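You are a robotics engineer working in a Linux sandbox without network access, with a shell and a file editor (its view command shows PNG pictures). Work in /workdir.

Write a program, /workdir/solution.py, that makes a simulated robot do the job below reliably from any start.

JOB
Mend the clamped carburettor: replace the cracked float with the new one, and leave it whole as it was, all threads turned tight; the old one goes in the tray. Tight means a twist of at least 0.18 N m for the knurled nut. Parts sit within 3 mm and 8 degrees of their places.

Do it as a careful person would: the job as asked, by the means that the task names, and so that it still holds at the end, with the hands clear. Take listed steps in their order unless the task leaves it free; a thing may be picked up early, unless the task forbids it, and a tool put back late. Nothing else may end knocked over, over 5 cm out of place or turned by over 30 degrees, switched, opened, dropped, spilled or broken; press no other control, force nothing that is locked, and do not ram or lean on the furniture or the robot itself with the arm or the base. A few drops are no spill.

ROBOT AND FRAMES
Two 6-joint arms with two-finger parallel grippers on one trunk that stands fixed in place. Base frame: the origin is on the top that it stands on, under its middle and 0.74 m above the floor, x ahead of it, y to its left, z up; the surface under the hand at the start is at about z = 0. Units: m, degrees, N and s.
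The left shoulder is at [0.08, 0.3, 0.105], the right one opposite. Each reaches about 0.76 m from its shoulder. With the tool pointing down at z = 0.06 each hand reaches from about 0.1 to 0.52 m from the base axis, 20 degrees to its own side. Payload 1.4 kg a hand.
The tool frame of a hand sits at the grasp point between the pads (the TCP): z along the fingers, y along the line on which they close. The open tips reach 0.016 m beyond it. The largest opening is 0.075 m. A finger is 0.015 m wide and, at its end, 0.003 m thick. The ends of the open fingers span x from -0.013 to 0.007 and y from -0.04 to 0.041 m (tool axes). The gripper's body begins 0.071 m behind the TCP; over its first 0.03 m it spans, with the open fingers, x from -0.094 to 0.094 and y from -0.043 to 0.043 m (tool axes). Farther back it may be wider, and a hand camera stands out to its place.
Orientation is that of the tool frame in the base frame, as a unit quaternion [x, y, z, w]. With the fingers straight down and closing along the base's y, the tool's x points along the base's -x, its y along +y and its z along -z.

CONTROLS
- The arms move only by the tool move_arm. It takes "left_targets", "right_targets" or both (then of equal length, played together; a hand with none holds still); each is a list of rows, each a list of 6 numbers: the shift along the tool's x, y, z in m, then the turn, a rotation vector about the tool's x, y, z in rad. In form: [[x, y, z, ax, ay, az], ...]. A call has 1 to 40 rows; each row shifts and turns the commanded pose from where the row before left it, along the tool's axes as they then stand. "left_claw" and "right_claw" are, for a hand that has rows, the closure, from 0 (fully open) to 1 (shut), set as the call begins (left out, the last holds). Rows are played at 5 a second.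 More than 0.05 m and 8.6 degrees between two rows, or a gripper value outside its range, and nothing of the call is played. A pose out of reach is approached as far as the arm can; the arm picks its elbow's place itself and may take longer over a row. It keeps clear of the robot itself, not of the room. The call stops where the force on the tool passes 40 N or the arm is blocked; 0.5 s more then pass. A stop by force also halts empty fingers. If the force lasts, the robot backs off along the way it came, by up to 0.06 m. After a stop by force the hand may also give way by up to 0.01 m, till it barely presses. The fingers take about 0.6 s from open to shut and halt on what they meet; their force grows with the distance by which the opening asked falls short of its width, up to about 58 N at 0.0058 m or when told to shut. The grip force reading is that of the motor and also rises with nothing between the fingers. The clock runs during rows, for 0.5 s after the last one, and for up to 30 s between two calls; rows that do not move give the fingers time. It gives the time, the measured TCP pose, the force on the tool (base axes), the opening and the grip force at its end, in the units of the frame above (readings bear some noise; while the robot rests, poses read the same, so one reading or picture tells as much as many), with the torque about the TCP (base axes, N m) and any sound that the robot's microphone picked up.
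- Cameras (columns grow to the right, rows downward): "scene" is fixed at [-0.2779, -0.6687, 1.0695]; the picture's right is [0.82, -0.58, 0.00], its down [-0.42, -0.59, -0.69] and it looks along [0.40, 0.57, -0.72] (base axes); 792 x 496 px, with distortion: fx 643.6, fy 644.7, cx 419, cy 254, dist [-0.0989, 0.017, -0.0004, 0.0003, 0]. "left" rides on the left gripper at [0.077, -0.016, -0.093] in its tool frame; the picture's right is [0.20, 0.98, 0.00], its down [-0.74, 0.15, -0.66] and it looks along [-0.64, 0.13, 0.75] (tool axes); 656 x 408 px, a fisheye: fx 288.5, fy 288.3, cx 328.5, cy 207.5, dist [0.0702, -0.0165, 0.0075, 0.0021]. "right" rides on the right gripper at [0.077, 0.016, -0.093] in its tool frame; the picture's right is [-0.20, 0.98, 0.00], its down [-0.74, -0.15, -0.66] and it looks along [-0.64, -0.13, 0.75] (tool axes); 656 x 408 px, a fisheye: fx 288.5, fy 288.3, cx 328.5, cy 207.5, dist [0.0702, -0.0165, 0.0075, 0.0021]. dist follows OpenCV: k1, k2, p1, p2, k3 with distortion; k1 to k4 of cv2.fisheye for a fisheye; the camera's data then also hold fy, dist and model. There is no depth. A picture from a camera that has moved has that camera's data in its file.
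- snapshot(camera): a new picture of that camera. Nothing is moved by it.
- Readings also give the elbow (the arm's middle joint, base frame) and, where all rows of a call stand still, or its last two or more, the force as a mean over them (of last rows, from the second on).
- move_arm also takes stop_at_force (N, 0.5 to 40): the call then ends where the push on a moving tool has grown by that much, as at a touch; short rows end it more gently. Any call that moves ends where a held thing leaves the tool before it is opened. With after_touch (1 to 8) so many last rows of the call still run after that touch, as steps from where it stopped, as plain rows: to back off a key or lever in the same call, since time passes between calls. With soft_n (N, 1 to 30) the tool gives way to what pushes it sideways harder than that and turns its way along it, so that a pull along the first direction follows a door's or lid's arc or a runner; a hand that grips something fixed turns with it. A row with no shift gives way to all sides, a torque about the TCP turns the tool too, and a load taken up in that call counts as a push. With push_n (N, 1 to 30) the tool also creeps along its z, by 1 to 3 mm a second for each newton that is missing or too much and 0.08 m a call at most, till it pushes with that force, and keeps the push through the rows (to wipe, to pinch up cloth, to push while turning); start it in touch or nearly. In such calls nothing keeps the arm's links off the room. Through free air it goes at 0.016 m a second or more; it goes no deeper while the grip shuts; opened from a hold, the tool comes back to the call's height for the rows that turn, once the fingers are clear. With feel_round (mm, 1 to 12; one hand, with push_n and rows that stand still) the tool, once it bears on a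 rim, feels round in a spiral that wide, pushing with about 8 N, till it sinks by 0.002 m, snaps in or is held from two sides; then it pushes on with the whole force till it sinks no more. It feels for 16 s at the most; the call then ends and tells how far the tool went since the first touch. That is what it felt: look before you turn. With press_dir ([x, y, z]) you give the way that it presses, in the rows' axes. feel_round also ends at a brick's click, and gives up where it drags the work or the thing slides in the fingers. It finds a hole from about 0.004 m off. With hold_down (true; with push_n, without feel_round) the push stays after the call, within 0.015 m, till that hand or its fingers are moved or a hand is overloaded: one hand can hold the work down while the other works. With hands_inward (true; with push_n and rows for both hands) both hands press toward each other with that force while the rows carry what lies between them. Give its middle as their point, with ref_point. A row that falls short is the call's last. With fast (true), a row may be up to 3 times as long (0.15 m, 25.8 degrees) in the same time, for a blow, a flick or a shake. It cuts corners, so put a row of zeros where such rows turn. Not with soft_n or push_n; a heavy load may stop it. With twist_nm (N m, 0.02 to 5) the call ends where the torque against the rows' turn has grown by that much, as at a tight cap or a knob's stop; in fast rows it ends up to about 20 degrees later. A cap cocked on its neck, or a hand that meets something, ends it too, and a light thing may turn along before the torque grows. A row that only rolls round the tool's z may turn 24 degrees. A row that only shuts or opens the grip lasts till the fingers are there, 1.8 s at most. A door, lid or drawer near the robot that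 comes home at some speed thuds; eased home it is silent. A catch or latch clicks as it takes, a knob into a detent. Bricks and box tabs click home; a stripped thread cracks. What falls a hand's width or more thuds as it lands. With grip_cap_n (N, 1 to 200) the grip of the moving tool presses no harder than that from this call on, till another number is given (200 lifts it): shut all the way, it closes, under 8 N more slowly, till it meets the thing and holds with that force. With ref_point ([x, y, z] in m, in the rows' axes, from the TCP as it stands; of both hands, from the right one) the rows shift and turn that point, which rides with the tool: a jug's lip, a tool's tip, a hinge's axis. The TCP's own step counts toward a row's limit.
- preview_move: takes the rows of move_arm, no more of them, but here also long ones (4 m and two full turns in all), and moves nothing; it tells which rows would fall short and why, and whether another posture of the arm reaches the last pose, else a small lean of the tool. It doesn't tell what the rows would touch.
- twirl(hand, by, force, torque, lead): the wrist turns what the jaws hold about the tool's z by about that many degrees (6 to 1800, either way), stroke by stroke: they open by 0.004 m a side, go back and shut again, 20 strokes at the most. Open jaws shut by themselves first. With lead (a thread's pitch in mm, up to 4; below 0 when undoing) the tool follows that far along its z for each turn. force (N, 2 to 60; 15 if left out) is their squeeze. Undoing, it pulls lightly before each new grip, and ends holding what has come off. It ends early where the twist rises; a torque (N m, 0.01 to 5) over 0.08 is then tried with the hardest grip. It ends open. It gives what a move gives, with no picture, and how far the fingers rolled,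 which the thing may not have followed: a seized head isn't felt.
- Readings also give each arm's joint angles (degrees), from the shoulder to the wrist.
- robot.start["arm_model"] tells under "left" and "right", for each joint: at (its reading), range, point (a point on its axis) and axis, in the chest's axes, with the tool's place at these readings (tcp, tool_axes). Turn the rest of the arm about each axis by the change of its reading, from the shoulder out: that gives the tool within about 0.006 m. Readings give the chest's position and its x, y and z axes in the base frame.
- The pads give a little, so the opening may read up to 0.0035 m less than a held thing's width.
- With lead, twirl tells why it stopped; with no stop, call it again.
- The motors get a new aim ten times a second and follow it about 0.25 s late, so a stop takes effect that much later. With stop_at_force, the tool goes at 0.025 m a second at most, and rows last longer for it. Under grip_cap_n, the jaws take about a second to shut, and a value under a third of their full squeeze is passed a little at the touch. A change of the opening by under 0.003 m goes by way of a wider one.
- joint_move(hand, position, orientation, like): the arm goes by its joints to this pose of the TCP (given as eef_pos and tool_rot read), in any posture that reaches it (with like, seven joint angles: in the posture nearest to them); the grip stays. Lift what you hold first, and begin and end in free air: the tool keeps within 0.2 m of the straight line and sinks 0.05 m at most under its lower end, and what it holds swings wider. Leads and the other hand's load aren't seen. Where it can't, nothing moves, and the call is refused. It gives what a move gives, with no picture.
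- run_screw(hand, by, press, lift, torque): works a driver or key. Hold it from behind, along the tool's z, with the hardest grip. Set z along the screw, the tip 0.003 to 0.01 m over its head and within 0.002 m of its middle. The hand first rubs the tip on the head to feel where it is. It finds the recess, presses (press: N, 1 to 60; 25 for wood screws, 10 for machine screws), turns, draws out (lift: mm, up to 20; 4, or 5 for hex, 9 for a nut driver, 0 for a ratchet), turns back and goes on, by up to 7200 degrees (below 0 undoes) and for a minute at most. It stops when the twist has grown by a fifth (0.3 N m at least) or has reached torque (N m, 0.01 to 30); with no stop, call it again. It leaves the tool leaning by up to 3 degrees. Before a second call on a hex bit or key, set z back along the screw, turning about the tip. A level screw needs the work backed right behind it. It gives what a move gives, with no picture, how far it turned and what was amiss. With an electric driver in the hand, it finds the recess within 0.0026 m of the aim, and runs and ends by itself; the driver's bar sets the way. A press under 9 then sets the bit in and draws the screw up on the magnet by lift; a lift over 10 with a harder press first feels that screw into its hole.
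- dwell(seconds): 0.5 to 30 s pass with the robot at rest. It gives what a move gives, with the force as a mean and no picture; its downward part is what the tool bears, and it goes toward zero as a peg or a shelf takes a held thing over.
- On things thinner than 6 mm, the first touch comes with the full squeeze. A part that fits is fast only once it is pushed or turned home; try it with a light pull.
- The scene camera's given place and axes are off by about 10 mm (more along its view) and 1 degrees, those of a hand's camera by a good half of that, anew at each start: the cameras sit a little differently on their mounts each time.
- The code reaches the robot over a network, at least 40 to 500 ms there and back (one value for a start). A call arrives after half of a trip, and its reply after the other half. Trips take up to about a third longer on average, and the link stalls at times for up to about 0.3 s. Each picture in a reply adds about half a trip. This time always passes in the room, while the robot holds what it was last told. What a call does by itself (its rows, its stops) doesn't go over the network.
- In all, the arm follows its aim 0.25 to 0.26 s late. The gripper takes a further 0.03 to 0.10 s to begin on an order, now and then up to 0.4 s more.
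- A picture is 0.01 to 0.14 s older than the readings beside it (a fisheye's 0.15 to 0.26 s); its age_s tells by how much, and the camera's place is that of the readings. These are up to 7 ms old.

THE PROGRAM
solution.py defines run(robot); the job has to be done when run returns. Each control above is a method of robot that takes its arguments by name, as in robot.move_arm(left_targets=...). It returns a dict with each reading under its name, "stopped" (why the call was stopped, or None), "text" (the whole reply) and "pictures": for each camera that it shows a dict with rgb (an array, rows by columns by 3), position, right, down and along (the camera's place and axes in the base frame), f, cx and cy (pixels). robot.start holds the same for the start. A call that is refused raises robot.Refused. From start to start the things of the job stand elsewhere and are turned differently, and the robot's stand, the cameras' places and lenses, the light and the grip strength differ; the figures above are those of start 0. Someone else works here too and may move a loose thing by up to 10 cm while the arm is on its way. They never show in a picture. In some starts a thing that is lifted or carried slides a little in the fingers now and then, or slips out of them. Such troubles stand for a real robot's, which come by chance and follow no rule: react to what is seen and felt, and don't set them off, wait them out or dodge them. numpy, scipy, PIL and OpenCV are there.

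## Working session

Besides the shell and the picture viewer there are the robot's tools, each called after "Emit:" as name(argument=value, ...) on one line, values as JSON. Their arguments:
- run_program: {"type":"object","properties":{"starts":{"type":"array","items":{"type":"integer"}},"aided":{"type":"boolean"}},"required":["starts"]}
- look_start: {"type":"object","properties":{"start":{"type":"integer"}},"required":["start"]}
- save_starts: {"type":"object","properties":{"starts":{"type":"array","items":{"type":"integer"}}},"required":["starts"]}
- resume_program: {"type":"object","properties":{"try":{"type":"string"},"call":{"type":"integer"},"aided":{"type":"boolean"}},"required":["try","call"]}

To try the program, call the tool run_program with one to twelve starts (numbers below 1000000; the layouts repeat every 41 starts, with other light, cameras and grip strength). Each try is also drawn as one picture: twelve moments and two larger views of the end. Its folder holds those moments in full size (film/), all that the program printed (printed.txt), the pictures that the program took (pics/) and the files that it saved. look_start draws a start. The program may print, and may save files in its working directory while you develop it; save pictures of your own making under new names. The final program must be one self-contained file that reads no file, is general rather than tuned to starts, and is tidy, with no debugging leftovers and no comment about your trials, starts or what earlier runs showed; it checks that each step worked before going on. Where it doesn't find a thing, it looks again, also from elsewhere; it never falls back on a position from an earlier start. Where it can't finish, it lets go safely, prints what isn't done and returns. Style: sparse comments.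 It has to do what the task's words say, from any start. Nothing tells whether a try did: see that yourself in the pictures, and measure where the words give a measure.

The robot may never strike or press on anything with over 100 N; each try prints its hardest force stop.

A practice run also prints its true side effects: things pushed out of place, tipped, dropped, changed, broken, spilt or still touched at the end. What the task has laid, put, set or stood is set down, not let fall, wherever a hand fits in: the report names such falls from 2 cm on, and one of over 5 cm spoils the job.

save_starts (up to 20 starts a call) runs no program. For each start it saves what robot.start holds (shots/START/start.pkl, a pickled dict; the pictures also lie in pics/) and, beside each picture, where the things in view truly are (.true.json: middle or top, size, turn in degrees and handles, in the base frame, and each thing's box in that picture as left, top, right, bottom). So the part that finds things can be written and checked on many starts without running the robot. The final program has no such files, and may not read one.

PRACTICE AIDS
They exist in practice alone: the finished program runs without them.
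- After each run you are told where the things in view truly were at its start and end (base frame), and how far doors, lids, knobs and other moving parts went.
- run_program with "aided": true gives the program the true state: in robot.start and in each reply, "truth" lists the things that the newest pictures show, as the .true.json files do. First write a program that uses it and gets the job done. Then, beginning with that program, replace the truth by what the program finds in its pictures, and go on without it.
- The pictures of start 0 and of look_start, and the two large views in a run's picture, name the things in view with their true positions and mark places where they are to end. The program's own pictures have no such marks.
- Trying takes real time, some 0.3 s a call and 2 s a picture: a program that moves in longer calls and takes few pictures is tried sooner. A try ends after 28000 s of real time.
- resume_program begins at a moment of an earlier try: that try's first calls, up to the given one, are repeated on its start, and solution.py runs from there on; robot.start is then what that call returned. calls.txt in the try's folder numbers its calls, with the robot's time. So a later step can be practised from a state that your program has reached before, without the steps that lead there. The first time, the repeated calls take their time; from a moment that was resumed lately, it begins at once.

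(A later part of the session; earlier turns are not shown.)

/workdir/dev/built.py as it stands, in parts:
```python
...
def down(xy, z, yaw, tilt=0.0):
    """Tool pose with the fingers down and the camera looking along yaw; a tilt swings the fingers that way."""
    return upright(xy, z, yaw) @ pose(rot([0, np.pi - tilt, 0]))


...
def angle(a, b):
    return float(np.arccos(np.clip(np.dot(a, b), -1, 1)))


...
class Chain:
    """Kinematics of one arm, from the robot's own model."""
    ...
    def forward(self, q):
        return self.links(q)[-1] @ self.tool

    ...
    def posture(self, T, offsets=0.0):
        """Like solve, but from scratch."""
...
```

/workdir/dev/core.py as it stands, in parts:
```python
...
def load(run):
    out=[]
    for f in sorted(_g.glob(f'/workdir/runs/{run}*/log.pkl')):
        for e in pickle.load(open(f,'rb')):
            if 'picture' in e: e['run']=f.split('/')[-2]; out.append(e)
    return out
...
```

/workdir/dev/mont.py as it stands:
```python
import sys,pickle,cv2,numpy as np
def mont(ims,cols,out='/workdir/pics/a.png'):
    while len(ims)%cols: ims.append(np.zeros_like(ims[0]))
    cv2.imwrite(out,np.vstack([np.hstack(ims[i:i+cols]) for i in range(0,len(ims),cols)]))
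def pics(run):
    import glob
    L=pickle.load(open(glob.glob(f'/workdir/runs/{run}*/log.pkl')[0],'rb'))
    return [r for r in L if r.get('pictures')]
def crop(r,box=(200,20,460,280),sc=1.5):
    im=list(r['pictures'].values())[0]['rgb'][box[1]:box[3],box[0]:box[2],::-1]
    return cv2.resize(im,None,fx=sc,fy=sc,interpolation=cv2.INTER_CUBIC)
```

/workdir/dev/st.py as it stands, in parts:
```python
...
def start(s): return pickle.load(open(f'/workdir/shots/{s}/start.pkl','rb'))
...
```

Emit:
run_program(starts=[63,64,65,66,67,68,69,70,71,72,73,74], aided=true)

```text
start 63: the program ran to its end; ended at 441 s after 188 calls; force stops 0; side effects: none; picture: runs/027_start63/film.png
truly, at the start (base frame, m): clamped carburettor middle [0.189, -0.011, 0.053], turned -74.0 degrees; new float middle [0.197, 0.208, 0.011], turned 38.0 degrees; float cup middle [0.189, -0.011, 0.083], turned -74.0 degrees; knurled nut middle [0.189, -0.011, 0.107], turned -74.0 degrees; choke knob middle [0.448, -0.318, 0.054], slid to 0.0 (shut 0.0, open 0.013); pilot jet middle [0.495, -0.315, 0.083], turned -70.0 degrees; idle screw middle [0.483, -0.352, 0.079], turned to 180.0 degrees (shut 0.0, open 540.0); throttle lever middle [0.47, -0.343, 0.047], turned to -0.0 degrees (shut 0.0, open 75.0); stripped carburettor middle [0.493, -0.308, 0.046], turned -70.0 degrees; oily cotton waste middle [0.367, -0.234, 0.016]; carburettor leaflet middle [0.434, 0.242, 0.133], turned -83.0 degrees; bowl screw middle [0.51, -0.189, 0.003], turned 72.0 degrees; bowl screw middle [0.56, -0.237, 0.003], turned 9.0 degrees; twin float middle [0.554, -0.201, 0.009], turned -67.0 degrees; plunger nut middle [0.528, -0.164, 0.006], turned -125.0 degrees; pebble middle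 [0.212, 0.447, 0.002], turned -40.0 degrees
truly, at the end (base frame, m): clamped carburettor middle [0.189, -0.011, 0.053], turned -74.0 degrees; new float middle [0.189, -0.01, 0.077], turned 62.0 degrees; float cup middle [0.189, -0.011, 0.083], turned -76.0 degrees; knurled nut middle [0.189, -0.011, 0.107], turned -86.0 degrees; cracked float middle [0.217, -0.233, 0.015], turned -56.0 degrees; scrap top [0.215, -0.232, 0.004], turned -85.0 degrees; sweet wrapper middle [0.233, 0.459, 0.0], its own corners [[0.211, 0.456, 0.0], [0.249, 0.445, 0.0], [0.255, 0.462, 0.0], [0.216, 0.474, 0.0]], 100% lying open; big screwdriver middle [0.307, -0.461, 0.013], turned 33.0 degrees; tray middle [0.215, -0.232, 0.012], turned -85.0 degrees; oily cotton waste middle [0.367, -0.234, 0.016]; choke knob middle [0.448, -0.318, 0.054], slid to 0.0 (shut 0.0, open 0.013); carburettor leaflet middle [0.434, 0.242, 0.133], turned -83.0 degrees; throttle lever middle [0.47, -0.343, 0.047], turned to -0.0 degrees (shut 0.0, open 75.0); idle screw middle [0.483, -0.352, 0.079], turned to 180.0 degrees (shut 0.0, open 540.0); fallen leaf middle [0.02, 0.63, 0.002], turned 153.0 degrees; pilot jet middle [0.495, -0.315, 0.083], turned -70.0 degrees
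truly, parts that move: choke knob slides from 0 (shut) to 13 (open) mm: 0 at the start, 0 to 0 on the way, 0 at the end; idle screw turns from 0 (shut) to 540 (open) degrees: 180 at the start, 180 to 180 on the way, 180 at the end; throttle lever turns from 0 (shut) to 75 (open) degrees: -0 at the start, -0 to -0 on the way, -0 at the end
[185] The nut took a twist of 0.35 N m.
[188] FINISHED
real 531.1381523609161 robot 440.8

start 64: the program ran to its end; ended at 513 s after 216 calls; force stops 0; side effects: none; picture: runs/027_start64/film.png
truly, at the start (base frame, m): clamped carburettor middle [0.191, 0.149, 0.053], turned -73.0 degrees; new float middle [0.203, -0.031, 0.011], turned -177.0 degrees; float cup middle [0.191, 0.149, 0.083], turned -73.0 degrees; knurled nut middle [0.191, 0.149, 0.107], turned -73.0 degrees; scrap top [0.202, -0.196, 0.004], turned -98.0 degrees; oily cotton waste middle [0.367, -0.334, 0.016]; choke knob middle [0.448, -0.418, 0.054], slid to 0.0 (shut 0.0, open 0.013); bowl screw middle [0.51, -0.289, 0.003], turned 72.0 degrees; sweet wrapper middle [0.233, 0.359, 0.0], its own corners [[0.211, 0.356, 0.0], [0.249, 0.345, 0.0], [0.255, 0.362, 0.0], [0.216, 0.374, 0.0]], 100% lying open; stripped carburettor middle [0.493, -0.408, 0.046], turned -70.0 degrees; pebble middle [0.212, 0.347, 0.002], turned -40.0 degrees; plunger nut middle [0.528, -0.264, 0.006], turned -125.0 degrees; throttle lever middle [0.47, -0.443, 0.047], turned to -0.0 degrees (shut 0.0, open 75.0); idle screw middle [0.483, -0.452, 0.079], turned to 180.0 degrees (shut 0.0, open 540.0); twin float middle [0.554, -0.301, 0.009], turned -67.0 degrees; carburettor leaflet middle [0.414, 0.128, 0.133], turned -88.0 degrees
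truly, at the end (base frame, m): clamped carburettor middle [0.191, 0.149, 0.053], turned -73.0 degrees; float cup middle [0.192, 0.149, 0.083], turned -58.0 degrees; knurled nut middle [0.191, 0.149, 0.107], turned -142.0 degrees; cracked float middle [0.203, -0.198, 0.015], turned -170.0 degrees; scrap top [0.202, -0.196, 0.004], turned -98.0 degrees; pebble middle [0.212, 0.347, 0.002], turned -40.0 degrees; sweet wrapper middle [0.233, 0.359, 0.0], its own corners [[0.211, 0.356, 0.0], [0.249, 0.345, 0.0], [0.255, 0.362, 0.0], [0.216, 0.374, 0.0]], 100% lying open; oily cotton waste middle [0.367, -0.334, 0.016]; big screwdriver middle [0.307, -0.561, 0.013], turned 33.0 degrees; fallen leaf middle [0.02, 0.53, 0.002], turned 153.0 degrees; tray middle [0.202, -0.196, 0.012], turned -98.0 degrees; choke knob middle [0.448, -0.418, 0.054], slid to 0.0 (shut 0.0, open 0.013); throttle lever middle [0.47, -0.443, 0.047], turned to -0.0 degrees (shut 0.0, open 75.0); idle screw middle [0.483, -0.452, 0.079], turned to 180.0 degrees (shut 0.0, open 540.0); stripped carburettor middle [0.493, -0.408, 0.046], turned -70.0 degrees; carburettor leaflet middle [0.414, 0.128, 0.133], turned -88.0 degrees
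truly, parts that move: choke knob slides from 0 (shut) to 13 (open) mm: 0 at the start, 0 to 0 on the way, 0 at the end; throttle lever turns from 0 (shut) to 75 (open) degrees: -0 at the start, -0 to -0 on the way, -0 at the end; idle screw turns from 0 (shut) to 540 (open) degrees: 180 at the start, 180 to 180 on the way, 180 at the end
[213] The nut took a twist of 0.40 N m.
[216] FINISHED
real 586.1789312362671 robot 513.1

start 65: the program ran to its end; ended at 874 s after 376 calls; force stops 0; side effects: none; picture: runs/027_start65/film.png
truly, at the start (base frame, m): clamped carburettor middle [0.207, -0.067, 0.053], turned -34.0 degrees; new float middle [0.253, 0.1, 0.011], turned 75.0 degrees; float cup middle [0.207, -0.067, 0.083], turned -34.0 degrees; knurled nut middle [0.207, -0.067, 0.107], turned -34.0 degrees; scrap top [0.213, -0.241, 0.004], turned -75.0 degrees; oily cotton waste middle [0.367, -0.284, 0.016]; choke knob middle [0.448, -0.368, 0.054], slid to 0.0 (shut 0.0, open 0.013); stripped carburettor middle [0.493, -0.358, 0.046], turned -70.0 degrees; throttle lever middle [0.47, -0.393, 0.047], turned to -0.0 degrees (shut 0.0, open 75.0); bowl screw middle [0.51, -0.239, 0.003], turned 72.0 degrees; carburettor leaflet middle [0.428, 0.164, 0.133], turned -85.0 degrees; sweet wrapper middle [0.233, 0.409, 0.0], its own corners [[0.211, 0.406, 0.0], [0.249, 0.395, 0.0], [0.255, 0.412, 0.0], [0.216, 0.424, 0.0]], 100% lying open; pebble middle [0.212, 0.397, 0.002], turned -40.0 degrees; twin float middle [0.554, -0.251, 0.009], turned -67.0 degrees; bowl screw middle [0.56, -0.287, 0.003], turned 9.0 degrees; tray middle [0.213, -0.241, 0.012], turned -75.0 degrees
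truly, at the end (base frame, m): clamped carburettor middle [0.207, -0.067, 0.053], turned -34.0 degrees; float cup middle [0.207, -0.068, 0.083], turned -39.0 degrees; knurled nut middle [0.207, -0.067, 0.112], turned 65.0 degrees; cracked float middle [0.213, -0.243, 0.015], turned -132.0 degrees; scrap top [0.213, -0.241, 0.004], turned -75.0 degrees; big screwdriver middle [0.307, -0.511, 0.013], turned 33.0 degrees; tray middle [0.213, -0.241, 0.012], turned -75.0 degrees; oily cotton waste middle [0.367, -0.284, 0.016]; choke knob middle [0.448, -0.368, 0.054], slid to 0.0 (shut 0.0, open 0.013); throttle lever middle [0.47, -0.393, 0.047], turned to -0.0 degrees (shut 0.0, open 75.0); idle screw middle [0.483, -0.402, 0.079], turned to 180.0 degrees (shut 0.0, open 540.0); carburettor leaflet middle [0.428, 0.164, 0.133], turned -85.0 degrees; pilot jet middle [0.495, -0.365, 0.083], turned -70.0 degrees; stripped carburettor middle [0.493, -0.358, 0.046], turned -70.0 degrees; bowl screw middle [0.51, -0.239, 0.003], turned 72.0 degrees; plunger nut middle [0.528, -0.214, 0.006], turned -125.0 degrees
truly, parts that move: choke knob slides from 0 (shut) to 13 (open) mm: 0 at the start, 0 to 0 on the way, 0 at the end; throttle lever turns from 0 (shut) to 75 (open) degrees: -0 at the start, -0 to -0 on the way, -0 at the end; idle screw turns from 0 (shut) to 540 (open) degrees: 180 at the start, 180 to 180 on the way, 180 at the end
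[121] Trying again: the cup does not go down over the stud.
[166] Trying again: the hand was held up at the nut.
[180] Trying again: the nut has not run down.
[196] Trying again: the hand was held up at the nut.
[210] Trying again: the nut has not run down.
[226] Trying again: the hand was held up at the nut.
[245] Trying again: the hand was held up at the nut.
[259] Trying again: the nut has not run down.
[275] Trying again: the hand was held up at the nut.
[294] Trying again: the hand was held up at the nut.
[308] Trying again: the nut has not run down.
[324] Trying again: the hand was held up at the nut.
[343] Trying again: the hand was held up at the nut.
[362] Trying again: the hand was held up at the nut.
[376] Trying again: the nut has not run down.
[376] GAVE UP too many tries went wrong
real 801.4366805553436 robot 873.6

start 66: the program ran to its end; ended at 572 s after 232 calls; force stops 0; side effects: none; picture: runs/027_start66/film.png
truly, at the start (base frame, m): clamped carburettor middle [0.155, -0.145, 0.053], turned -92.0 degrees; new float middle [0.191, -0.008, 0.011], turned 48.0 degrees; float cup middle [0.155, -0.145, 0.083], turned -92.0 degrees; knurled nut middle [0.155, -0.145, 0.107], turned -92.0 degrees; scrap top [0.332, -0.194, 0.004], turned 143.0 degrees; oily cotton waste middle [0.367, -0.334, 0.016]; carburettor leaflet middle [0.404, 0.166, 0.133], turned -90.0 degrees; choke knob middle [0.448, -0.418, 0.054], slid to 0.0 (shut 0.0, open 0.013); bowl screw middle [0.51, -0.289, 0.003], turned 72.0 degrees; tray middle [0.332, -0.194, 0.012], turned 143.0 degrees; stripped carburettor middle [0.493, -0.408, 0.046], turned -70.0 degrees; plunger nut middle [0.528, -0.264, 0.006], turned -125.0 degrees; throttle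 lever middle [0.47, -0.443, 0.047], turned to -0.0 degrees (shut 0.0, open 75.0); sweet wrapper middle [0.233, 0.359, 0.0], its own corners [[0.211, 0.356, 0.0], [0.249, 0.345, 0.0], [0.255, 0.362, 0.0], [0.216, 0.374, 0.0]], 100% lying open; pebble middle [0.212, 0.347, 0.002], turned -40.0 degrees; idle screw middle [0.483, -0.452, 0.079], turned to 180.0 degrees (shut 0.0, open 540.0)
truly, at the end (base frame, m): clamped carburettor middle [0.155, -0.145, 0.053], turned -92.0 degrees; new float middle [0.155, -0.145, 0.077], turned 40.0 degrees; float cup middle [0.155, -0.145, 0.083], turned -121.0 degrees; knurled nut middle [0.155, -0.145, 0.107], turned 51.0 degrees; cracked float middle [0.339, -0.196, 0.015], turned -126.0 degrees; scrap top [0.337, -0.198, 0.004], turned 145.0 degrees; pebble middle [0.212, 0.347, 0.002], turned -40.0 degrees; sweet wrapper middle [0.233, 0.359, 0.0], its own corners [[0.211, 0.356, 0.0], [0.249, 0.345, 0.0], [0.255, 0.362, 0.0], [0.216, 0.374, 0.0]], 100% lying open; oily cotton waste middle [0.367, -0.334, 0.016]; big screwdriver middle [0.307, -0.561, 0.013], turned 33.0 degrees; choke knob middle [0.448, -0.418, 0.054], slid to 0.0 (shut 0.0, open 0.013); tray middle [0.337, -0.198, 0.012], turned 145.0 degrees; throttle lever middle [0.47, -0.443, 0.047], turned to -0.0 degrees (shut 0.0, open 75.0); idle screw middle [0.483, -0.452, 0.079], turned to 180.0 degrees (shut 0.0, open 540.0); pilot jet middle [0.495, -0.415, 0.083], turned -70.0 degrees; carburettor leaflet middle [0.404, 0.166, 0.133], turned -90.0 degrees
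truly, parts that move: choke knob slides from 0 (shut) to 13 (open) mm: 0 at the start, 0 to 0 on the way, 0 at the end; throttle lever turns from 0 (shut) to 75 (open) degrees: -0 at the start, -0 to -0 on the way, -0 at the end; idle screw turns from 0 (shut) to 540 (open) degrees: 180 at the start, 180 to 180 on the way, 180 at the end
[51] Trying again: the nut slipped from the fingers.
[139] Trying again: the nut slipped from the fingers.
[150] Trying again: the nut slipped from the fingers.
[229] The nut took a twist of 0.38 N m.
[232] FINISHED
real 648.3801701068878 robot 571.7

start 67: the program ran to its end; ended at 439 s after 191 calls; force stops 0; side effects: none; picture: runs/027_start67/film.png
truly, at the start (base frame, m): clamped carburettor middle [0.184, 0.084, 0.053], turned -91.0 degrees; new float middle [0.176, 0.224, 0.011], turned 47.0 degrees; float cup middle [0.184, 0.084, 0.083], turned -91.0 degrees; knurled nut middle [0.184, 0.084, 0.107], turned -91.0 degrees; idle screw middle [0.433, -0.302, 0.079], turned to 180.0 degrees (shut 0.0, open 540.0); pilot jet middle [0.445, -0.265, 0.083], turned -70.0 degrees; choke knob middle [0.398, -0.268, 0.054], slid to 0.0 (shut 0.0, open 0.013); throttle lever middle [0.42, -0.293, 0.047], turned to -0.0 degrees (shut 0.0, open 75.0); stripped carburettor middle [0.443, -0.258, 0.046], turned -70.0 degrees; sweet wrapper middle [0.183, 0.509, 0.0], its own corners [[0.161, 0.506, 0.0], [0.199, 0.495, 0.0], [0.205, 0.512, 0.0], [0.166, 0.524, 0.0]], 100% lying open; pebble middle [0.162, 0.497, 0.002], turned -40.0 degrees; oily cotton waste middle [0.317, -0.184, 0.016]; jet needle middle [0.52, -0.339, 0.001], turned -44.0 degrees; float pin middle [0.503, -0.374, 0.001], turned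 -37.0 degrees; carburettor leaflet middle [0.372, 0.32, 0.133], turned -84.0 degrees; bowl screw middle [0.51, -0.187, 0.003], turned 9.0 degrees
truly, at the end (base frame, m): clamped carburettor middle [0.184, 0.084, 0.053], turned -91.0 degrees; float cup middle [0.184, 0.084, 0.083], turned -95.0 degrees; knurled nut middle [0.184, 0.084, 0.107], turned 22.0 degrees; cracked float middle [0.236, -0.084, 0.015], turned -94.0 degrees; big screwdriver middle [0.257, -0.411, 0.013], turned 33.0 degrees; sweet wrapper middle [0.183, 0.509, 0.0], its own corners [[0.161, 0.506, 0.0], [0.199, 0.495, 0.0], [0.205, 0.512, 0.0], [0.166, 0.524, 0.0]], 100% lying open; carburettor leaflet middle [0.372, 0.32, 0.133], turned -84.0 degrees; choke knob middle [0.398, -0.268, 0.054], slid to 0.0 (shut 0.0, open 0.013); idle screw middle [0.433, -0.302, 0.079], turned to 180.0 degrees (shut 0.0, open 540.0); throttle lever middle [0.42, -0.293, 0.047], turned to -0.0 degrees (shut 0.0, open 75.0); oily cotton waste middle [0.317, -0.184, 0.016]; pilot jet middle [0.445, -0.265, 0.083], turned -70.0 degrees; stripped carburettor middle [0.443, -0.258, 0.046], turned -70.0 degrees; tray middle [0.235, -0.081, 0.012], turned 86.0 degrees; float pin middle [0.503, -0.374, 0.001], turned -37.0 degrees; float bowl middle [0.522, -0.446, 0.02], turned -48.0 degrees
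truly, parts that move: idle screw turns from 0 (shut) to 540 (open) degrees: 180 at the start, 180 to 180 on the way, 180 at the end; choke knob slides from 0 (shut) to 13 (open) mm: 0 at the start, 0 to 0 on the way, 0 at the end; throttle lever turns from 0 (shut) to 75 (open) degrees: -0 at the start, -0 to -0 on the way, -0 at the end
[188] The nut took a twist of 0.35 N m.
[191] FINISHED
real 516.0103008747101 robot 438.9

start 68: the program ran to its end; ended at 640 s after 181 calls; force stops 0; side effects: none; picture: runs/027_start68/film.png
truly, at the start (base frame, m): clamped carburettor middle [0.107, 0.143, 0.053], turned -77.0 degrees; new float middle [0.322, 0.04, 0.011], turned -35.0 degrees; float cup middle [0.107, 0.143, 0.083], turned -77.0 degrees; knurled nut middle [0.107, 0.143, 0.107], turned -77.0 degrees; scrap top [0.227, -0.158, 0.004], turned -63.0 degrees; idle screw middle [0.483, -0.252, 0.079], turned to 180.0 degrees (shut 0.0, open 540.0); choke knob middle [0.448, -0.218, 0.054], slid to 0.0 (shut 0.0, open 0.013); throttle lever middle [0.47, -0.243, 0.047], turned to -0.0 degrees (shut 0.0, open 75.0); pebble middle [0.212, 0.547, 0.002], turned -40.0 degrees; stripped carburettor middle [0.493, -0.208, 0.046], turned -70.0 degrees; sweet wrapper middle [0.233, 0.559, 0.0], its own corners [[0.211, 0.556, 0.0], [0.249, 0.545, 0.0], [0.255, 0.562, 0.0], [0.216, 0.574, 0.0]], 100% lying open; oily cotton waste middle [0.367, -0.134, 0.016]; carburettor leaflet middle [0.379, 0.312, 0.133], turned -88.0 degrees; float pin middle [0.553, -0.324, 0.001], turned -37.0 degrees; jet needle middle [0.57, -0.289, 0.001], turned -44.0 degrees; big screwdriver middle [0.307, -0.361, 0.013], turned 33.0 degrees
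truly, at the end (base frame, m): clamped carburettor middle [0.107, 0.143, 0.053], turned -77.0 degrees; new float middle [0.107, 0.143, 0.077], turned -62.0 degrees; float cup middle [0.37, 0.0, 0.017], turned -103.0 degrees; knurled nut middle [0.179, 0.011, 0.008], turned 25.0 degrees; cracked float middle [0.232, -0.155, 0.015], turned 19.0 degrees; scrap top [0.227, -0.158, 0.004], turned -63.0 degrees; pebble middle [0.212, 0.547, 0.002], turned -40.0 degrees; carburettor leaflet middle [0.379, 0.312, 0.133], turned -88.0 degrees; sweet wrapper middle [0.233, 0.559, 0.0], its own corners [[0.211, 0.556, 0.0], [0.249, 0.545, 0.0], [0.255, 0.562, 0.0], [0.216, 0.574, 0.0]], 100% lying open; tray middle [0.227, -0.158, 0.012], turned -63.0 degrees; oily cotton waste middle [0.367, -0.134, 0.016]; big screwdriver middle [0.307, -0.361, 0.013], turned 33.0 degrees; fallen leaf middle [0.02, 0.73, 0.002], turned 153.0 degrees; choke knob middle [0.448, -0.218, 0.054], slid to 0.0 (shut 0.0, open 0.013)
truly, parts that move: idle screw turns from 0 (shut) to 540 (open) degrees: 180 at the start, 180 to 180 on the way, 180 at the end; choke knob slides from 0 (shut) to 13 (open) mm: 0 at the start, 0 to 0 on the way, 0 at the end; throttle lever turns from 0 (shut) to 75 (open) degrees: -0 at the start, -0 to -0 on the way, -0 at the end
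[107] Trying again: the cup slipped from the fingers.
[128] Trying again: the cup has been moved.
[132] Trying again: the cup has been moved.
[138] Trying again: the cup has been moved.
[181] GAVE UP the cup is nowhere to be seen
real 758.9751858711243 robot 639.6

start 69: the program ran to its end; ended at 460 s after 194 calls; force stops 0; side effects: none; picture: runs/027_start69/film.png
truly, at the start (base frame, m): clamped carburettor middle [0.123, 0.116, 0.053], turned -67.0 degrees; new float middle [0.284, 0.206, 0.011], turned -127.0 degrees; float cup middle [0.123, 0.116, 0.083], turned -67.0 degrees; knurled nut middle [0.123, 0.116, 0.107], turned -67.0 degrees; scrap top [0.287, -0.011, 0.004], turned 6.0 degrees; idle screw middle [0.483, -0.252, 0.079], turned to 180.0 degrees (shut 0.0, open 540.0); choke knob middle [0.448, -0.218, 0.054], slid to 0.0 (shut 0.0, open 0.013); throttle lever middle [0.47, -0.243, 0.047], turned to -0.0 degrees (shut 0.0, open 75.0); carburettor leaflet middle [0.431, 0.331, 0.133], turned -89.0 degrees; stripped carburettor middle [0.493, -0.208, 0.046], turned -70.0 degrees; oily cotton waste middle [0.367, -0.134, 0.016]; float pin middle [0.553, -0.324, 0.001], turned -37.0 degrees; big screwdriver middle [0.307, -0.361, 0.013], turned 33.0 degrees; jet needle middle [0.57, -0.289, 0.001], turned -44.0 degrees; fallen leaf middle [0.484, -0.452, 0.001], turned -120.0 degrees; float bowl middle [0.572, -0.396, 0.02], turned -48.0 degrees
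truly, at the end (base frame, m): clamped carburettor middle [0.123, 0.116, 0.053], turned -67.0 degrees; float cup middle [0.124, 0.116, 0.083], turned -33.0 degrees; knurled nut middle [0.123, 0.116, 0.107], turned 108.0 degrees; cracked float middle [0.288, -0.012, 0.015], turned -50.0 degrees; scrap top [0.287, -0.011, 0.004], turned 6.0 degrees; big screwdriver middle [0.307, -0.361, 0.013], turned 33.0 degrees; carburettor leaflet middle [0.431, 0.331, 0.133], turned -89.0 degrees; choke knob middle [0.448, -0.218, 0.054], slid to 0.0 (shut 0.0, open 0.013); idle screw middle [0.483, -0.252, 0.079], turned to 180.0 degrees (shut 0.0, open 540.0); throttle lever middle [0.47, -0.243, 0.047], turned to -0.0 degrees (shut 0.0, open 75.0); oily cotton waste middle [0.367, -0.134, 0.016]; pilot jet middle [0.495, -0.215, 0.083], turned -70.0 degrees; fallen leaf middle [0.02, 0.73, 0.002], turned 153.0 degrees; stripped carburettor middle [0.493, -0.208, 0.046], turned -70.0 degrees; float pin middle [0.553, -0.324, 0.001], turned -37.0 degrees; float bowl middle [0.572, -0.396, 0.02], turned -48.0 degrees
truly, parts that move: idle screw turns from 0 (shut) to 540 (open) degrees: 180 at the start, 180 to 180 on the way, 180 at the end; choke knob slides from 0 (shut) to 13 (open) mm: 0 at the start, 0 to 0 on the way, 0 at the end; throttle lever turns from 0 (shut) to 75 (open) degrees: -0 at the start, -0 to -0 on the way, -0 at the end
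[191] The nut took a twist of 0.39 N m.
[194] FINISHED
real 557.6154098510742 robot 459.9

start 70: the simulator could not run this start; take another

start 71: the program ran to its end; ended at 438 s after 191 calls; force stops 0; side effects: none; picture: runs/027_start71/film.png
truly, at the start (base frame, m): clamped carburettor middle [0.163, 0.093, 0.053], turned -109.0 degrees; new float middle [0.274, 0.069, 0.011], turned -179.0 degrees; float cup middle [0.163, 0.093, 0.083], turned -109.0 degrees; knurled nut middle [0.163, 0.093, 0.107], turned -109.0 degrees; scrap top [0.182, -0.131, 0.004], turned -102.0 degrees; idle screw middle [0.483, -0.252, 0.079], turned to 180.0 degrees (shut 0.0, open 540.0); choke knob middle [0.448, -0.218, 0.054], slid to 0.0 (shut 0.0, open 0.013); throttle lever middle [0.47, -0.243, 0.047], turned to -0.0 degrees (shut 0.0, open 75.0); carburettor leaflet middle [0.421, 0.321, 0.133], turned -89.0 degrees; stripped carburettor middle [0.493, -0.208, 0.046], turned -70.0 degrees; oily cotton waste middle [0.367, -0.134, 0.016]; float pin middle [0.553, -0.324, 0.001], turned -37.0 degrees; jet needle middle [0.57, -0.289, 0.001], turned -44.0 degrees; big screwdriver middle [0.307, -0.361, 0.013], turned 33.0 degrees; fallen leaf middle [0.484, -0.452, 0.001], turned -120.0 degrees; float bowl middle [0.572, -0.396, 0.02], turned -48.0 degrees
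truly, at the end (base frame, m): clamped carburettor middle [0.163, 0.093, 0.053], turned -109.0 degrees; float cup middle [0.163, 0.094, 0.083], turned -107.0 degrees; knurled nut middle [0.163, 0.093, 0.107], turned 57.0 degrees; cracked float middle [0.184, -0.132, 0.015], turned -90.0 degrees; scrap top [0.182, -0.131, 0.004], turned -102.0 degrees; big screwdriver middle [0.307, -0.361, 0.013], turned 33.0 degrees; carburettor leaflet middle [0.421, 0.321, 0.133], turned -89.0 degrees; tray middle [0.182, -0.131, 0.012], turned -102.0 degrees; choke knob middle [0.448, -0.218, 0.054], slid to 0.0 (shut 0.0, open 0.013); fallen leaf middle [0.484, -0.452, 0.001], turned -120.0 degrees; idle screw middle [0.483, -0.252, 0.079], turned to 180.0 degrees (shut 0.0, open 540.0); throttle lever middle [0.47, -0.243, 0.047], turned to -0.0 degrees (shut 0.0, open 75.0); oily cotton waste middle [0.367, -0.134, 0.016]; pilot jet middle [0.495, -0.215, 0.083], turned -70.0 degrees; stripped carburettor middle [0.493, -0.208, 0.046], turned -70.0 degrees; fallen leaf middle [0.02, 0.73, 0.002], turned 153.0 degrees
truly, parts that move: idle screw turns from 0 (shut) to 540 (open) degrees: 180 at the start, 180 to 180 on the way, 180 at the end; choke knob slides from 0 (shut) to 13 (open) mm: 0 at the start, 0 to 0 on the way, 0 at the end; throttle lever turns from 0 (shut) to 75 (open) degrees: -0 at the start, -0 to -0 on the way, -0 at the end
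[188] The nut took a twist of 0.38 N m.
[191] FINISHED
real 518.2714521884918 robot 438.1

start 72: the program ran to its end; ended at 363 s after 176 calls; force stops 0; side effects: none; picture: runs/027_start72/film.png
truly, at the start (base frame, m): clamped carburettor middle [0.235, -0.012, 0.053], turned -69.0 degrees; new float middle [0.209, 0.153, 0.011], turned -27.0 degrees; float cup middle [0.235, -0.012, 0.083], turned -69.0 degrees; knurled nut middle [0.235, -0.012, 0.107], turned -69.0 degrees; scrap top [0.18, -0.238, 0.004], turned -74.0 degrees; choke knob middle [0.448, -0.318, 0.054], slid to 0.0 (shut 0.0, open 0.013); pilot jet middle [0.495, -0.315, 0.083], turned -70.0 degrees; idle screw middle [0.483, -0.352, 0.079], turned to 180.0 degrees (shut 0.0, open 540.0); throttle lever middle [0.47, -0.343, 0.047], turned to -0.0 degrees (shut 0.0, open 75.0); stripped carburettor middle [0.493, -0.308, 0.046], turned -70.0 degrees; oily cotton waste middle [0.367, -0.234, 0.016]; carburettor leaflet middle [0.427, 0.216, 0.133], turned -89.0 degrees; bowl screw middle [0.51, -0.189, 0.003], turned 72.0 degrees; twin float middle [0.554, -0.201, 0.009], turned -67.0 degrees; plunger nut middle [0.528, -0.164, 0.006], turned -125.0 degrees; pebble middle [0.212, 0.447, 0.002], turned -40.0 degrees
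truly, at the end (base frame, m): clamped carburettor middle [0.235, -0.012, 0.053], turned -69.0 degrees; new float middle [0.235, -0.011, 0.077], turned -43.0 degrees; float cup middle [0.235, -0.012, 0.083], turned -113.0 degrees; knurled nut middle [0.026, -0.058, 0.008], turned -3.0 degrees; cracked float middle [0.179, -0.24, 0.015], turned -160.0 degrees; scrap top [0.18, -0.238, 0.004], turned -74.0 degrees; big screwdriver middle [0.307, -0.461, 0.013], turned 33.0 degrees; tray middle [0.18, -0.238, 0.012], turned -74.0 degrees; oily cotton waste middle [0.367, -0.234, 0.016]; choke knob middle [0.448, -0.318, 0.054], slid to 0.0 (shut 0.0, open 0.013); throttle lever middle [0.47, -0.343, 0.047], turned to -0.0 degrees (shut 0.0, open 75.0); idle screw middle [0.483, -0.352, 0.079], turned to 180.0 degrees (shut 0.0, open 540.0); pilot jet middle [0.495, -0.315, 0.083], turned -70.0 degrees; stripped carburettor middle [0.493, -0.308, 0.046], turned -70.0 degrees; fallen leaf middle [0.484, -0.552, 0.001], turned -120.0 degrees; carburettor leaflet middle [0.427, 0.216, 0.133], turned -89.0 degrees
truly, parts that move: choke knob slides from 0 (shut) to 13 (open) mm: 0 at the start, 0 to 0 on the way, 0 at the end; idle screw turns from 0 (shut) to 540 (open) degrees: 180 at the start, 180 to 180 on the way, 180 at the end; throttle lever turns from 0 (shut) to 75 (open) degrees: -0 at the start, -0 to -0 on the way, -0 at the end
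[133] Trying again: the nut slipped from the fingers.
[139] Trying again: the arm was held up.
[143] Trying again: the arm was held up.
[146] Trying again: the arm was held up.
[149] Trying again: the arm was held up.
[152] Trying again: the arm was held up.
[155] Trying again: the arm was held up.
[158] Trying again: the arm was held up.
[161] Trying again: the arm was held up.
[164] Trying again: the arm was held up.
[167] Trying again: the arm was held up.
[170] Trying again: the arm was held up.
[173] Trying again: the arm was held up.
[176] Trying again: the arm was held up.
[176] GAVE UP too many tries went wrong
real 393.53204131126404 robot 363.4

start 73: the program ran to its end; ended at 451 s after 193 calls; force stops 0; side effects: none; picture: runs/027_start73/film.png
truly, at the start (base frame, m): clamped carburettor middle [0.22, 0.013, 0.053], turned -74.0 degrees; new float middle [0.172, 0.251, 0.011], turned 132.0 degrees; float cup middle [0.22, 0.013, 0.083], turned -74.0 degrees; knurled nut middle [0.22, 0.013, 0.107], turned -74.0 degrees; scrap top [0.171, -0.241, 0.004], turned -94.0 degrees; choke knob middle [0.448, -0.318, 0.054], slid to 0.0 (shut 0.0, open 0.013); pilot jet middle [0.495, -0.315, 0.083], turned -70.0 degrees; idle screw middle [0.483, -0.352, 0.079], turned to 180.0 degrees (shut 0.0, open 540.0); throttle lever middle [0.47, -0.343, 0.047], turned to -0.0 degrees (shut 0.0, open 75.0); stripped carburettor middle [0.493, -0.308, 0.046], turned -70.0 degrees; oily cotton waste middle [0.367, -0.234, 0.016]; carburettor leaflet middle [0.433, 0.266, 0.133], turned -96.0 degrees; bowl screw middle [0.51, -0.189, 0.003], turned 72.0 degrees; bowl screw middle [0.56, -0.237, 0.003], turned 9.0 degrees; twin float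 middle [0.554, -0.201, 0.009], turned -67.0 degrees; plunger nut middle [0.528, -0.164, 0.006], turned -125.0 degrees
truly, at the end (base frame, m): clamped carburettor middle [0.22, 0.013, 0.053], turned -74.0 degrees; float cup middle [0.22, 0.012, 0.083], turned -75.0 degrees; knurled nut middle [0.22, 0.013, 0.107], turned 96.0 degrees; cracked float middle [0.17, -0.243, 0.015], turned -170.0 degrees; scrap top [0.171, -0.241, 0.004], turned -94.0 degrees; sweet wrapper middle [0.233, 0.459, 0.0], its own corners [[0.211, 0.456, 0.0], [0.249, 0.445, 0.0], [0.255, 0.462, 0.0], [0.216, 0.474, 0.0]], 100% lying open; big screwdriver middle [0.307, -0.461, 0.013], turned 33.0 degrees; tray middle [0.171, -0.241, 0.012], turned -94.0 degrees; oily cotton waste middle [0.367, -0.234, 0.016]; carburettor leaflet middle [0.433, 0.266, 0.133], turned -96.0 degrees; choke knob middle [0.448, -0.318, 0.054], slid to 0.0 (shut 0.0, open 0.013); throttle lever middle [0.47, -0.343, 0.047], turned to -0.0 degrees (shut 0.0, open 75.0); idle screw middle [0.483, -0.352, 0.079], turned to 180.0 degrees (shut 0.0, open 540.0); pilot jet middle [0.495, -0.315, 0.083], turned -70.0 degrees; stripped carburettor middle [0.493, -0.308, 0.046], turned -70.0 degrees; jet needle middle [0.57, -0.389, 0.001], turned -44.0 degrees
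truly, parts that move: choke knob slides from 0 (shut) to 13 (open) mm: 0 at the start, 0 to 0 on the way, 0 at the end; idle screw turns from 0 (shut) to 540 (open) degrees: 180 at the start, 180 to 180 on the way, 180 at the end; throttle lever turns from 0 (shut) to 75 (open) degrees: -0 at the start, -0 to -0 on the way, -0 at the end
[190] The nut took a twist of 0.36 N m.
[193] FINISHED
real 545.748856306076 robot 451.2

start 74: the program ran to its end; ended at 470 s after 191 calls; force stops 0; side effects: none; picture: runs/027_start74/film.png
truly, at the start (base frame, m): clamped carburettor middle [0.218, 0.063, 0.053], turned -103.0 degrees; new float middle [0.185, 0.211, 0.011], turned 118.0 degrees; float cup middle [0.218, 0.063, 0.083], turned -103.0 degrees; knurled nut middle [0.218, 0.063, 0.107], turned -103.0 degrees; scrap top [0.194, -0.137, 0.004], turned -85.0 degrees; idle screw middle [0.483, -0.252, 0.079], turned to 180.0 degrees (shut 0.0, open 540.0); choke knob middle [0.448, -0.218, 0.054], slid to 0.0 (shut 0.0, open 0.013); throttle lever middle [0.47, -0.243, 0.047], turned to -0.0 degrees (shut 0.0, open 75.0); carburettor leaflet middle [0.42, 0.345, 0.133], turned -89.0 degrees; stripped carburettor middle [0.493, -0.208, 0.046], turned -70.0 degrees; oily cotton waste middle [0.367, -0.134, 0.016]; float pin middle [0.553, -0.324, 0.001], turned -37.0 degrees; jet needle middle [0.57, -0.289, 0.001], turned -44.0 degrees; big screwdriver middle [0.307, -0.361, 0.013], turned 33.0 degrees; fallen leaf middle [0.484, -0.452, 0.001], turned -120.0 degrees; float bowl middle [0.572, -0.396, 0.02], turned -48.0 degrees
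truly, at the end (base frame, m): clamped carburettor middle [0.218, 0.063, 0.053], turned -103.0 degrees; float cup middle [0.218, 0.063, 0.083], turned -102.0 degrees; knurled nut middle [0.218, 0.063, 0.107], turned 70.0 degrees; cracked float middle [0.197, -0.138, 0.015], turned -59.0 degrees; scrap top [0.194, -0.137, 0.004], turned -85.0 degrees; big screwdriver middle [0.307, -0.361, 0.013], turned 33.0 degrees; sweet wrapper middle [0.233, 0.559, 0.0], its own corners [[0.211, 0.556, 0.0], [0.249, 0.545, 0.0], [0.255, 0.562, 0.0], [0.216, 0.574, 0.0]], 100% lying open; carburettor leaflet middle [0.42, 0.345, 0.133], turned -89.0 degrees; tray middle [0.194, -0.137, 0.012], turned -85.0 degrees; choke knob middle [0.448, -0.218, 0.054], slid to 0.0 (shut 0.0, open 0.013); fallen leaf middle [0.484, -0.452, 0.001], turned -120.0 degrees; idle screw middle [0.483, -0.252, 0.079], turned to 180.0 degrees (shut 0.0, open 540.0); throttle lever middle [0.47, -0.243, 0.047], turned to -0.0 degrees (shut 0.0, open 75.0); oily cotton waste middle [0.367, -0.134, 0.016]; pilot jet middle [0.495, -0.215, 0.083], turned -70.0 degrees; stripped carburettor middle [0.493, -0.208, 0.046], turned -70.0 degrees
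truly, parts that move: idle screw turns from 0 (shut) to 540 (open) degrees: 180 at the start, 180 to 180 on the way, 180 at the end; choke knob slides from 0 (shut) to 13 (open) mm: 0 at the start, 0 to 0 on the way, 0 at the end; throttle lever turns from 0 (shut) to 75 (open) degrees: -0 at the start, -0 to -0 on the way, -0 at the end
[188] The nut took a twist of 0.38 N m.
[191] FINISHED
real 550.5225386619568 robot 470.2
```

```bash
cd /workdir; awk '{c=substr($1,2)+0} c>=108 && c<=200' runs/027_start65/dbg.txt | grep -v -E 'carb fit|offsets|spot |truth|plate' | cut -c1-200 | head -90
```

```text
[108 296] spotted cup 0.882 [ 207.31 -428.36    8.22]
[108 296] plan cup -41.045 0.0 [ 0. -0.  1.]
[110 299] spotted cup 0.84 [ 210.7  -427.78    8.24]
[111 303] near cup miss [-3.29 -2.86  0.25]
[112 305] grasp cup miss [-1.48 -1.39  3.57] [ 1.2 -0.1  4. ]
[113 307] shut cup 0.05
[115 313] grip cup [0.78 0.42 0.35 0.36] [ 2.18  0.02 20.59] [ -2.41   0.02   4.95  -0.2  -13.19  -0.  ]
[115 313] sight right off by [ 0.91 -0.7   0.3 ]
[115 313]   HELD ERR cup tool axes [-2.97  0.46  2.12]
[117 317] grip cup [0.8  0.52 0.51 0.55] [ 3.45  0.1  19.58] [-0.69 -0.    0.16 -2.69  3.74 -0.  ]
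[117 317] sight right off by [-1.72  0.58 -0.31]
[117 317]   HELD ERR cup tool axes [-1.49  1.03  0.44]
[118 320] align [-1.73  0.02] 6.641
[119 322] align [-0.92  0.42] 1.051
[120 325] entry [-1.02  0.85 73.34] [1.  3.2 7.9]
[121 331] circled [-1.79  1.29 73.2 ] [-0.2  0.3  6.5]
[121 331] seat [-1.79  1.29 73.2 ] [-0.2  0.3  6.5]
[121 331] >>> Trying again: the cup does not go down over the stud.
[123 334] grip cup [0.77 0.69 0.51 0.54] [ 2.57 -0.11 23.64] [  1.44  -0.27  -4.91   0.22 -83.04  -0.  ]
[123 334] sight right off by [ 0.82  0.01 -0.09]
[123 334]   HELD ERR cup tool axes [-0.69  0.47 -1.81]
[125 336] grip cup [0.88 0.46 0.52 0.58] [ 2.16 -0.01 23.83] [  0.9    0.02  -1.14   0.84 -15.45  -0.  ]
[125 336] sight right off by [-0.58 -0.12 -0.09]
[125 336]   HELD ERR cup tool axes [-0.66  0.32  0.56]
[126 339] align [-0.57  0.26] 0.485
[127 342] entry [-1.19  0.08 65.8 ] [0.2 0.1 0.8]
[128 344] seat [-1.1   0.69 65.23] [1.  1.6 5.8]
[132 348] sight right off by [-1.16 -0.61  0.61]
[132 348] gauge cup 0.872 141 [ 0.02 -0.01 -0.12] 0.813
[132 348] == checkpoint 6
[132 348] ===== screw the nut tight real 389
[135 360] spotted nut 0.931 [131.86  68.94   5.17]
[135 360] plan nut -72.718 0.0 [ 0. -0.  1.]
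[137 364] spotted nut 0.869 [130.25  71.14   5.6 ]
[138 366] near nut miss [ 0.33 -0.33 -0.54]
[139 368] grasp nut miss [ 0.34 -0.21  0.16] [0.1 0.9 0.7]
[140 370] shut nut 0.025
[142 377] grip nut [0.98 0.98 0.45 0.62] [ 0.71 -0.23 19.65] [-0.37 -0.23 -0.48  0.39  3.23  0.  ]
[142 377] sight left off by [-0.67 -0.35 -0.01]
[142 377]   HELD ERR nut tool axes [ 0.1   0.85 -1.57]
[143 380] align [ 0.98 -0.58] 1.747
[144 382] align [ 1.37 -0.48] 1.247
[145 384] align [-0.13 -0.26] 0.337
[146 386] nut down [ -0.66  -0.23 105.82] [ 0.4 -0.7  3.8]
[148 393] pull 0.747 [-0.5  1.  -6.6]
[152 403] sight left off by [0.43 0.03 0.45]
[152 403] gauge nut 0.86 93 [0.  0.  5.3] 0.758
[154 409] shut nut 0.025
[155 411] REPLY move_arm None {'left hand out of reach, approached as far as the arm can': 'row 4 (row 4: joint 4 at its end (1 is at the shoulder); short by 0.002 m and 8.0 degrees)'} widths 0.025 0.
[155 411] stroke 1 lift 5.301 sag -2.576 [-1.4  1.9 -0.3] [ 0.13 -0.02  0.04] [-1.    0.61]
[160 418] sight left off by [ 1.54 -1.06  1.44]
[160 418] gauge nut 0.84 94 [ 0.  -0.   4.8] 0.766
[163 427] sight left off by [ 1.23 -0.19 -0.99]
[163 427] gauge nut 0.901 91 [-0.  -0.   5.2] 0.785
[165 432] shut nut 0.024
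[166 434] REPLY move_arm None {'left hand out of reach, approached as far as the arm can': 'row 5 (row 5: joint 4 at its end (1 is at the shoulder); short by 0.002 m and 12.0 degrees)'} widths 0.024 0
[166 434] stroke -1 lift 5.204 sag -3.0 [-0.3  1.9  0.9] [ 0.08  0.01 -0.04] [-1.33 -1.06]
[166 434] >>> Trying again: the hand was held up at the nut.
[171 443] sight left off by [-2.38 -0.1  -2.86]
[171 443] gauge nut 0.912 91 [0.01 0.   5.8 ] 0.805
[173 449] shut nut 0.025
[174 451] REPLY move_arm None {'left hand out of reach, approached as far as the arm can': 'row 4 (row 4: joint 4 at its end (1 is at the shoulder); short by 0.003 m and 4.0 degrees)'} widths 0.025 0.
[174 451] stroke 1 lift 5.795 sag -1.67 [-1.3  2.2 -0.6] [0.1  0.07 0.06] [ 1.72 -1.15]
[179 457] sight left off by [ 1.34 -0.01  1.39]
[179 457] gauge nut 0.891 92 [ 0.   -0.    5.19] 0.791
[180 460] >>> Trying again: the nut has not run down.
[182 464] sight left off by [-0.34  0.3  -1.32]
[182 464] gauge nut 0.856 90 [0.01 0.   5.2 ] 0.771
[184 470] shut nut 0.025
[185 472] REPLY move_arm None {'left hand out of reach, approached as far as the arm can': 'row 4 (row 4: joint 4 at its end (1 is at the shoulder); short by 0.002 m and 4.0 degrees)'} widths 0.025 0.
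[185 472] stroke 1 lift 5.197 sag -2.119 [-2.5  2.7  0.4] [ 0.07 -0.03  0.08] [-0.84  0.02]
[190 478] sight left off by [ 0.97 -0.86  1.16]
[190 478] gauge nut 0.802 91 [0.   0.   4.71] 0.746
[193 488] sight left off by [ 0.51 -0.61 -0.38]
[193 488] gauge nut 0.933 90 [-0.   -0.    4.89] 0.805
[195 493] shut nut 0.024
[196 495] REPLY move_arm None {'left hand out of reach, approached as far as the arm can': 'row 5 (row 5: joint 4 at its end (1 is at the shoulder); short by 0.003 m and 12.0 degrees)'} widths 0.025 0
[196 495] stroke -1 lift 4.887 sag -1.363 [-0.3  4.  -0.2] [ 0.13  0.12 -0.04] [-0.64 -0.92]
[196 495] >>> Trying again: the hand was held up at the nut.
```

```bash
cd /workdir/dev; cat core.py | head -30; cat > /tmp/a.py <<'E'
import sys; sys.path.insert(0,'/workdir/dev')
from core import *
import glob
st=pickle.load(open(glob.glob('/workdir/shots/*/start.pkl')[0],'rb')); c=Chain(st,'left')
print(np.degrees(c.low),np.degrees(c.high))
for z in (0.02,0.085,0.121,0.15):
  for r in (0.13,0.16,0.2,0.3,0.33,0.35,0.37,0.39,0.42,0.46):
    T=down(c.base+r*np.array([.5,-.866]),z,-60*DEG); q=c.posture(T); F=c.forward(q)
    print(z,r,np.degrees(q).round(0),round(angle(F[:3,2],T[:3,2])/DEG,1))
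E
python /tmp/a.py; cd ..; awk '{c=substr($1,2)+0} c>=128 && c<=147' runs/027_start72/dbg.txt | grep -v -E 'carb fit|offsets|spot |plate' | cut -c1-220 | head -50
```

```text
import glob as _g
for _f in sorted(_g.glob('/workdir/src/[a-z]_*.py')): exec(compile(open(_f).read(),_f,'exec'))
import pickle, json
np.set_printoptions(precision=2,suppress=True,linewidth=170)
def dbg(*a): print(*a)
def read(r,h): return pose(Rotation.from_quat(r[h+'_tool_rot']).as_matrix(),r[h+'_eef_pos'])
def draw(v,items,sc=2,gamma=.8):
    im=cv2.resize((255*(v.rgb[:,:,::-1]/255.)**gamma).astype(np.uint8),None,fx=sc,fy=sc,interpolation=cv2.INTER_CUBIC)
    for uv,col in items:
        for u in uv: cv2.circle(im,tuple(np.round((u+.5)*sc-.5).astype(int)),1,col,-1)
    return im
def fitpts(f): return np.vstack([f.view.pixels(f.T,e[0]) for e in f.visible()])
def around(im,uv,sc,half):
    c=((uv.min(0)+uv.max(0))/2*sc).astype(int); im=cv2.copyMakeBorder(im,half,half,half,half,0)
    c=np.clip(c,0,[im.shape[1]-2*half,im.shape[0]-2*half])
    return im[c[1]:c[1]+2*half,c[0]:c[0]+2*half].copy()
from mont import mont, pics, crop
def dbg_view(*a): pass
dbg_follow=dbg_held=dbg_view
def load(run):
    out=[]
    for f in sorted(_g.glob(f'/workdir/runs/{run}*/log.pkl')):
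        for e in pickle.load(open(f,'rb')):
            if 'picture' in e: e['run']=f.split('/')[-2]; out.append(e)
    return out
def view_of(e):
    v=View(dict(e['picture'],rgb=cv2.imdecode(e['picture']['rgb'],1)))
    if e['kind']=='hand': v.T=e['tool']@e['camera']; cover_fingers(v,inv(e['camera']),e['width'])
    return v
[-145.5  -85.5    4.5  -85.5    4.5 -115.5] [170.5 115.5 172.5  85.5 175.5 115.5]
0.02 0.13 [ 60. -17. 144.  54.  90.   0.] 0.0
0.02 0.16 [ 60. -10. 138.  52.  90.   0.] 0.0
0.02 0.2 [ 60.  -1. 130.  51.  90.   0.] 0.0
0.02 0.3 [ 60.  20. 106.  55.  90.   0.] 0.0
0.02 0.33 [60. 26. 97. 57. 90.  0.] 0.0
0.02 0.35 [60. 30. 90. 59. 90.  0.] 0.0
0.02 0.37 [60. 35. 84. 62. 90.  0.] 0.0
0.02 0.39 [60. 39. 76. 65. 90.  0.] 0.0
0.02 0.42 [60. 47. 62. 71. 90.  0.] 0.0
0.02 0.46 [60. 62. 34. 84. 90.  0.] 0.0
0.085 0.13 [ 60. -22. 131.  70.  90.   0.] 0.0
0.085 0.16 [ 60. -14. 126.  68.  90.   0.] 0.0
0.085 0.2 [ 60.  -5. 119.  66.  90.   0.] 0.0
0.085 0.3 [60. 16. 95. 69. 90.  0.] 0.0
0.085 0.33 [60. 23. 86. 71. 90.  0.] 0.0
0.085 0.35 [60. 28. 79. 73. 90.  0.] 0.0
0.085 0.37 [60. 32. 72. 76. 90.  0.] 0.0
0.085 0.39 [60. 38. 63. 79. 90.  0.] 0.0
0.085 0.42 [60. 47. 47. 86. 90.  0.] 0.2
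0.085 0.46 [60. 54. 34. 86. 90.  0.] 6.5
0.121 0.13 [ 60. -22. 123.  79.  90.   0.] 0.0
0.121 0.16 [ 60. -15. 118.  76.  90.   0.] 0.0
0.121 0.2 [ 60.  -6. 111.  75.  90.   0.] 0.0
0.121 0.3 [60. 16. 88. 77. 90.  0.] 0.0
0.121 0.33 [60. 23. 78. 79. 90.  0.] 0.0
0.121 0.35 [60. 28. 71. 81. 90.  0.] 0.0
0.121 0.37 [60. 33. 63. 84. 90.  0.] 0.0
0.121 0.39 [60. 37. 56. 86. 90.  0.] 1.5
0.121 0.42 [60. 42. 47. 86. 90.  0.] 5.3
0.121 0.46 [60. 49. 34. 86. 90.  0.] 11.2
0.15 0.13 [ 60. -21. 116.  85.  90.   0.] 0.0
0.15 0.16 [ 60. -15. 112.  83.  90.   0.] 0.0
0.15 0.2 [ 60.  -6. 105.  81.  90.   0.] 0.0
0.15 0.3 [60. 16. 80. 83. 90.  0.] 0.0
0.15 0.33 [60. 23. 71. 86. 90.  0.] 0.5
0.15 0.35 [60. 26. 66. 86. 90.  0.] 2.2
0.15 0.37 [60. 30. 61. 86. 90.  0.] 4.2
0.15 0.39 [60. 33. 55. 86. 90.  0.] 6.3
0.15 0.42 [60. 38. 46. 86. 90.  0.] 9.8
0.15 0.46 [60. 46. 33. 86. 90.  0.] 15.2
[129 289]   truth new[235, -11, 66] float[235, -12, 66] knurl[119, -107, 0] crack[179, -240, 4] tray[180, -238, 0]
[129 289] spotted nut 0.899 [ 119.14 -105.86   12.71]
[130 291] near nut miss [ 0.44  0.36 -1.5 ]
[131 292] grasp nut miss [-0.34 -2.75 -0.2 ] [-0.2 -1.5 -0.2]
[132 294] shut nut 0.025
[133 296] REPLY move_arm stopped in row 9 (right hand): the held thing left the tool; the commanded pose is now the measured one {} widths 0.056 0.0
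[133 296] >>> Trying again: the nut slipped from the fingers.
[138 302]   truth new[235, -11, 66] float[235, -12, 66] knurl[26, -58, 0] crack[179, -240, 4] tray[180, -238, 0]
[138 302] spotted nut 0.84 [ 27.14 -63.99  15.81]
[138 302] hole 1.357 0.88
[138 302] plan nut 37.926 0.0 [ 0. -0.  1.]
[139 311] REPLY move_arm None {'right hand out of reach, approached as far as the arm can': "row 20 (row 20: the arm would meet the robot's body; short by 0.01 m and 0.0 degrees)"} widths 0.056 0.041
[139 311] >>> Trying again: the arm was held up.
[143 328] REPLY move_arm None {'left hand out of reach, approached as far as the arm can': "row 27 (row 27: the arm would meet the robot's body; short by 0.009 m and 2.0 degrees)"} widths 0.056 0.041
[143 328] >>> Trying again: the arm was held up.
[146 332] REPLY move_arm None {'left hand out of reach, approached as far as the arm can': "row 3 (row 3: the arm would meet the robot's body; short by 0.004 m and 1.0 degrees)"} widths 0.056 0.041
[146 332] >>> Trying again: the arm was held up.
```

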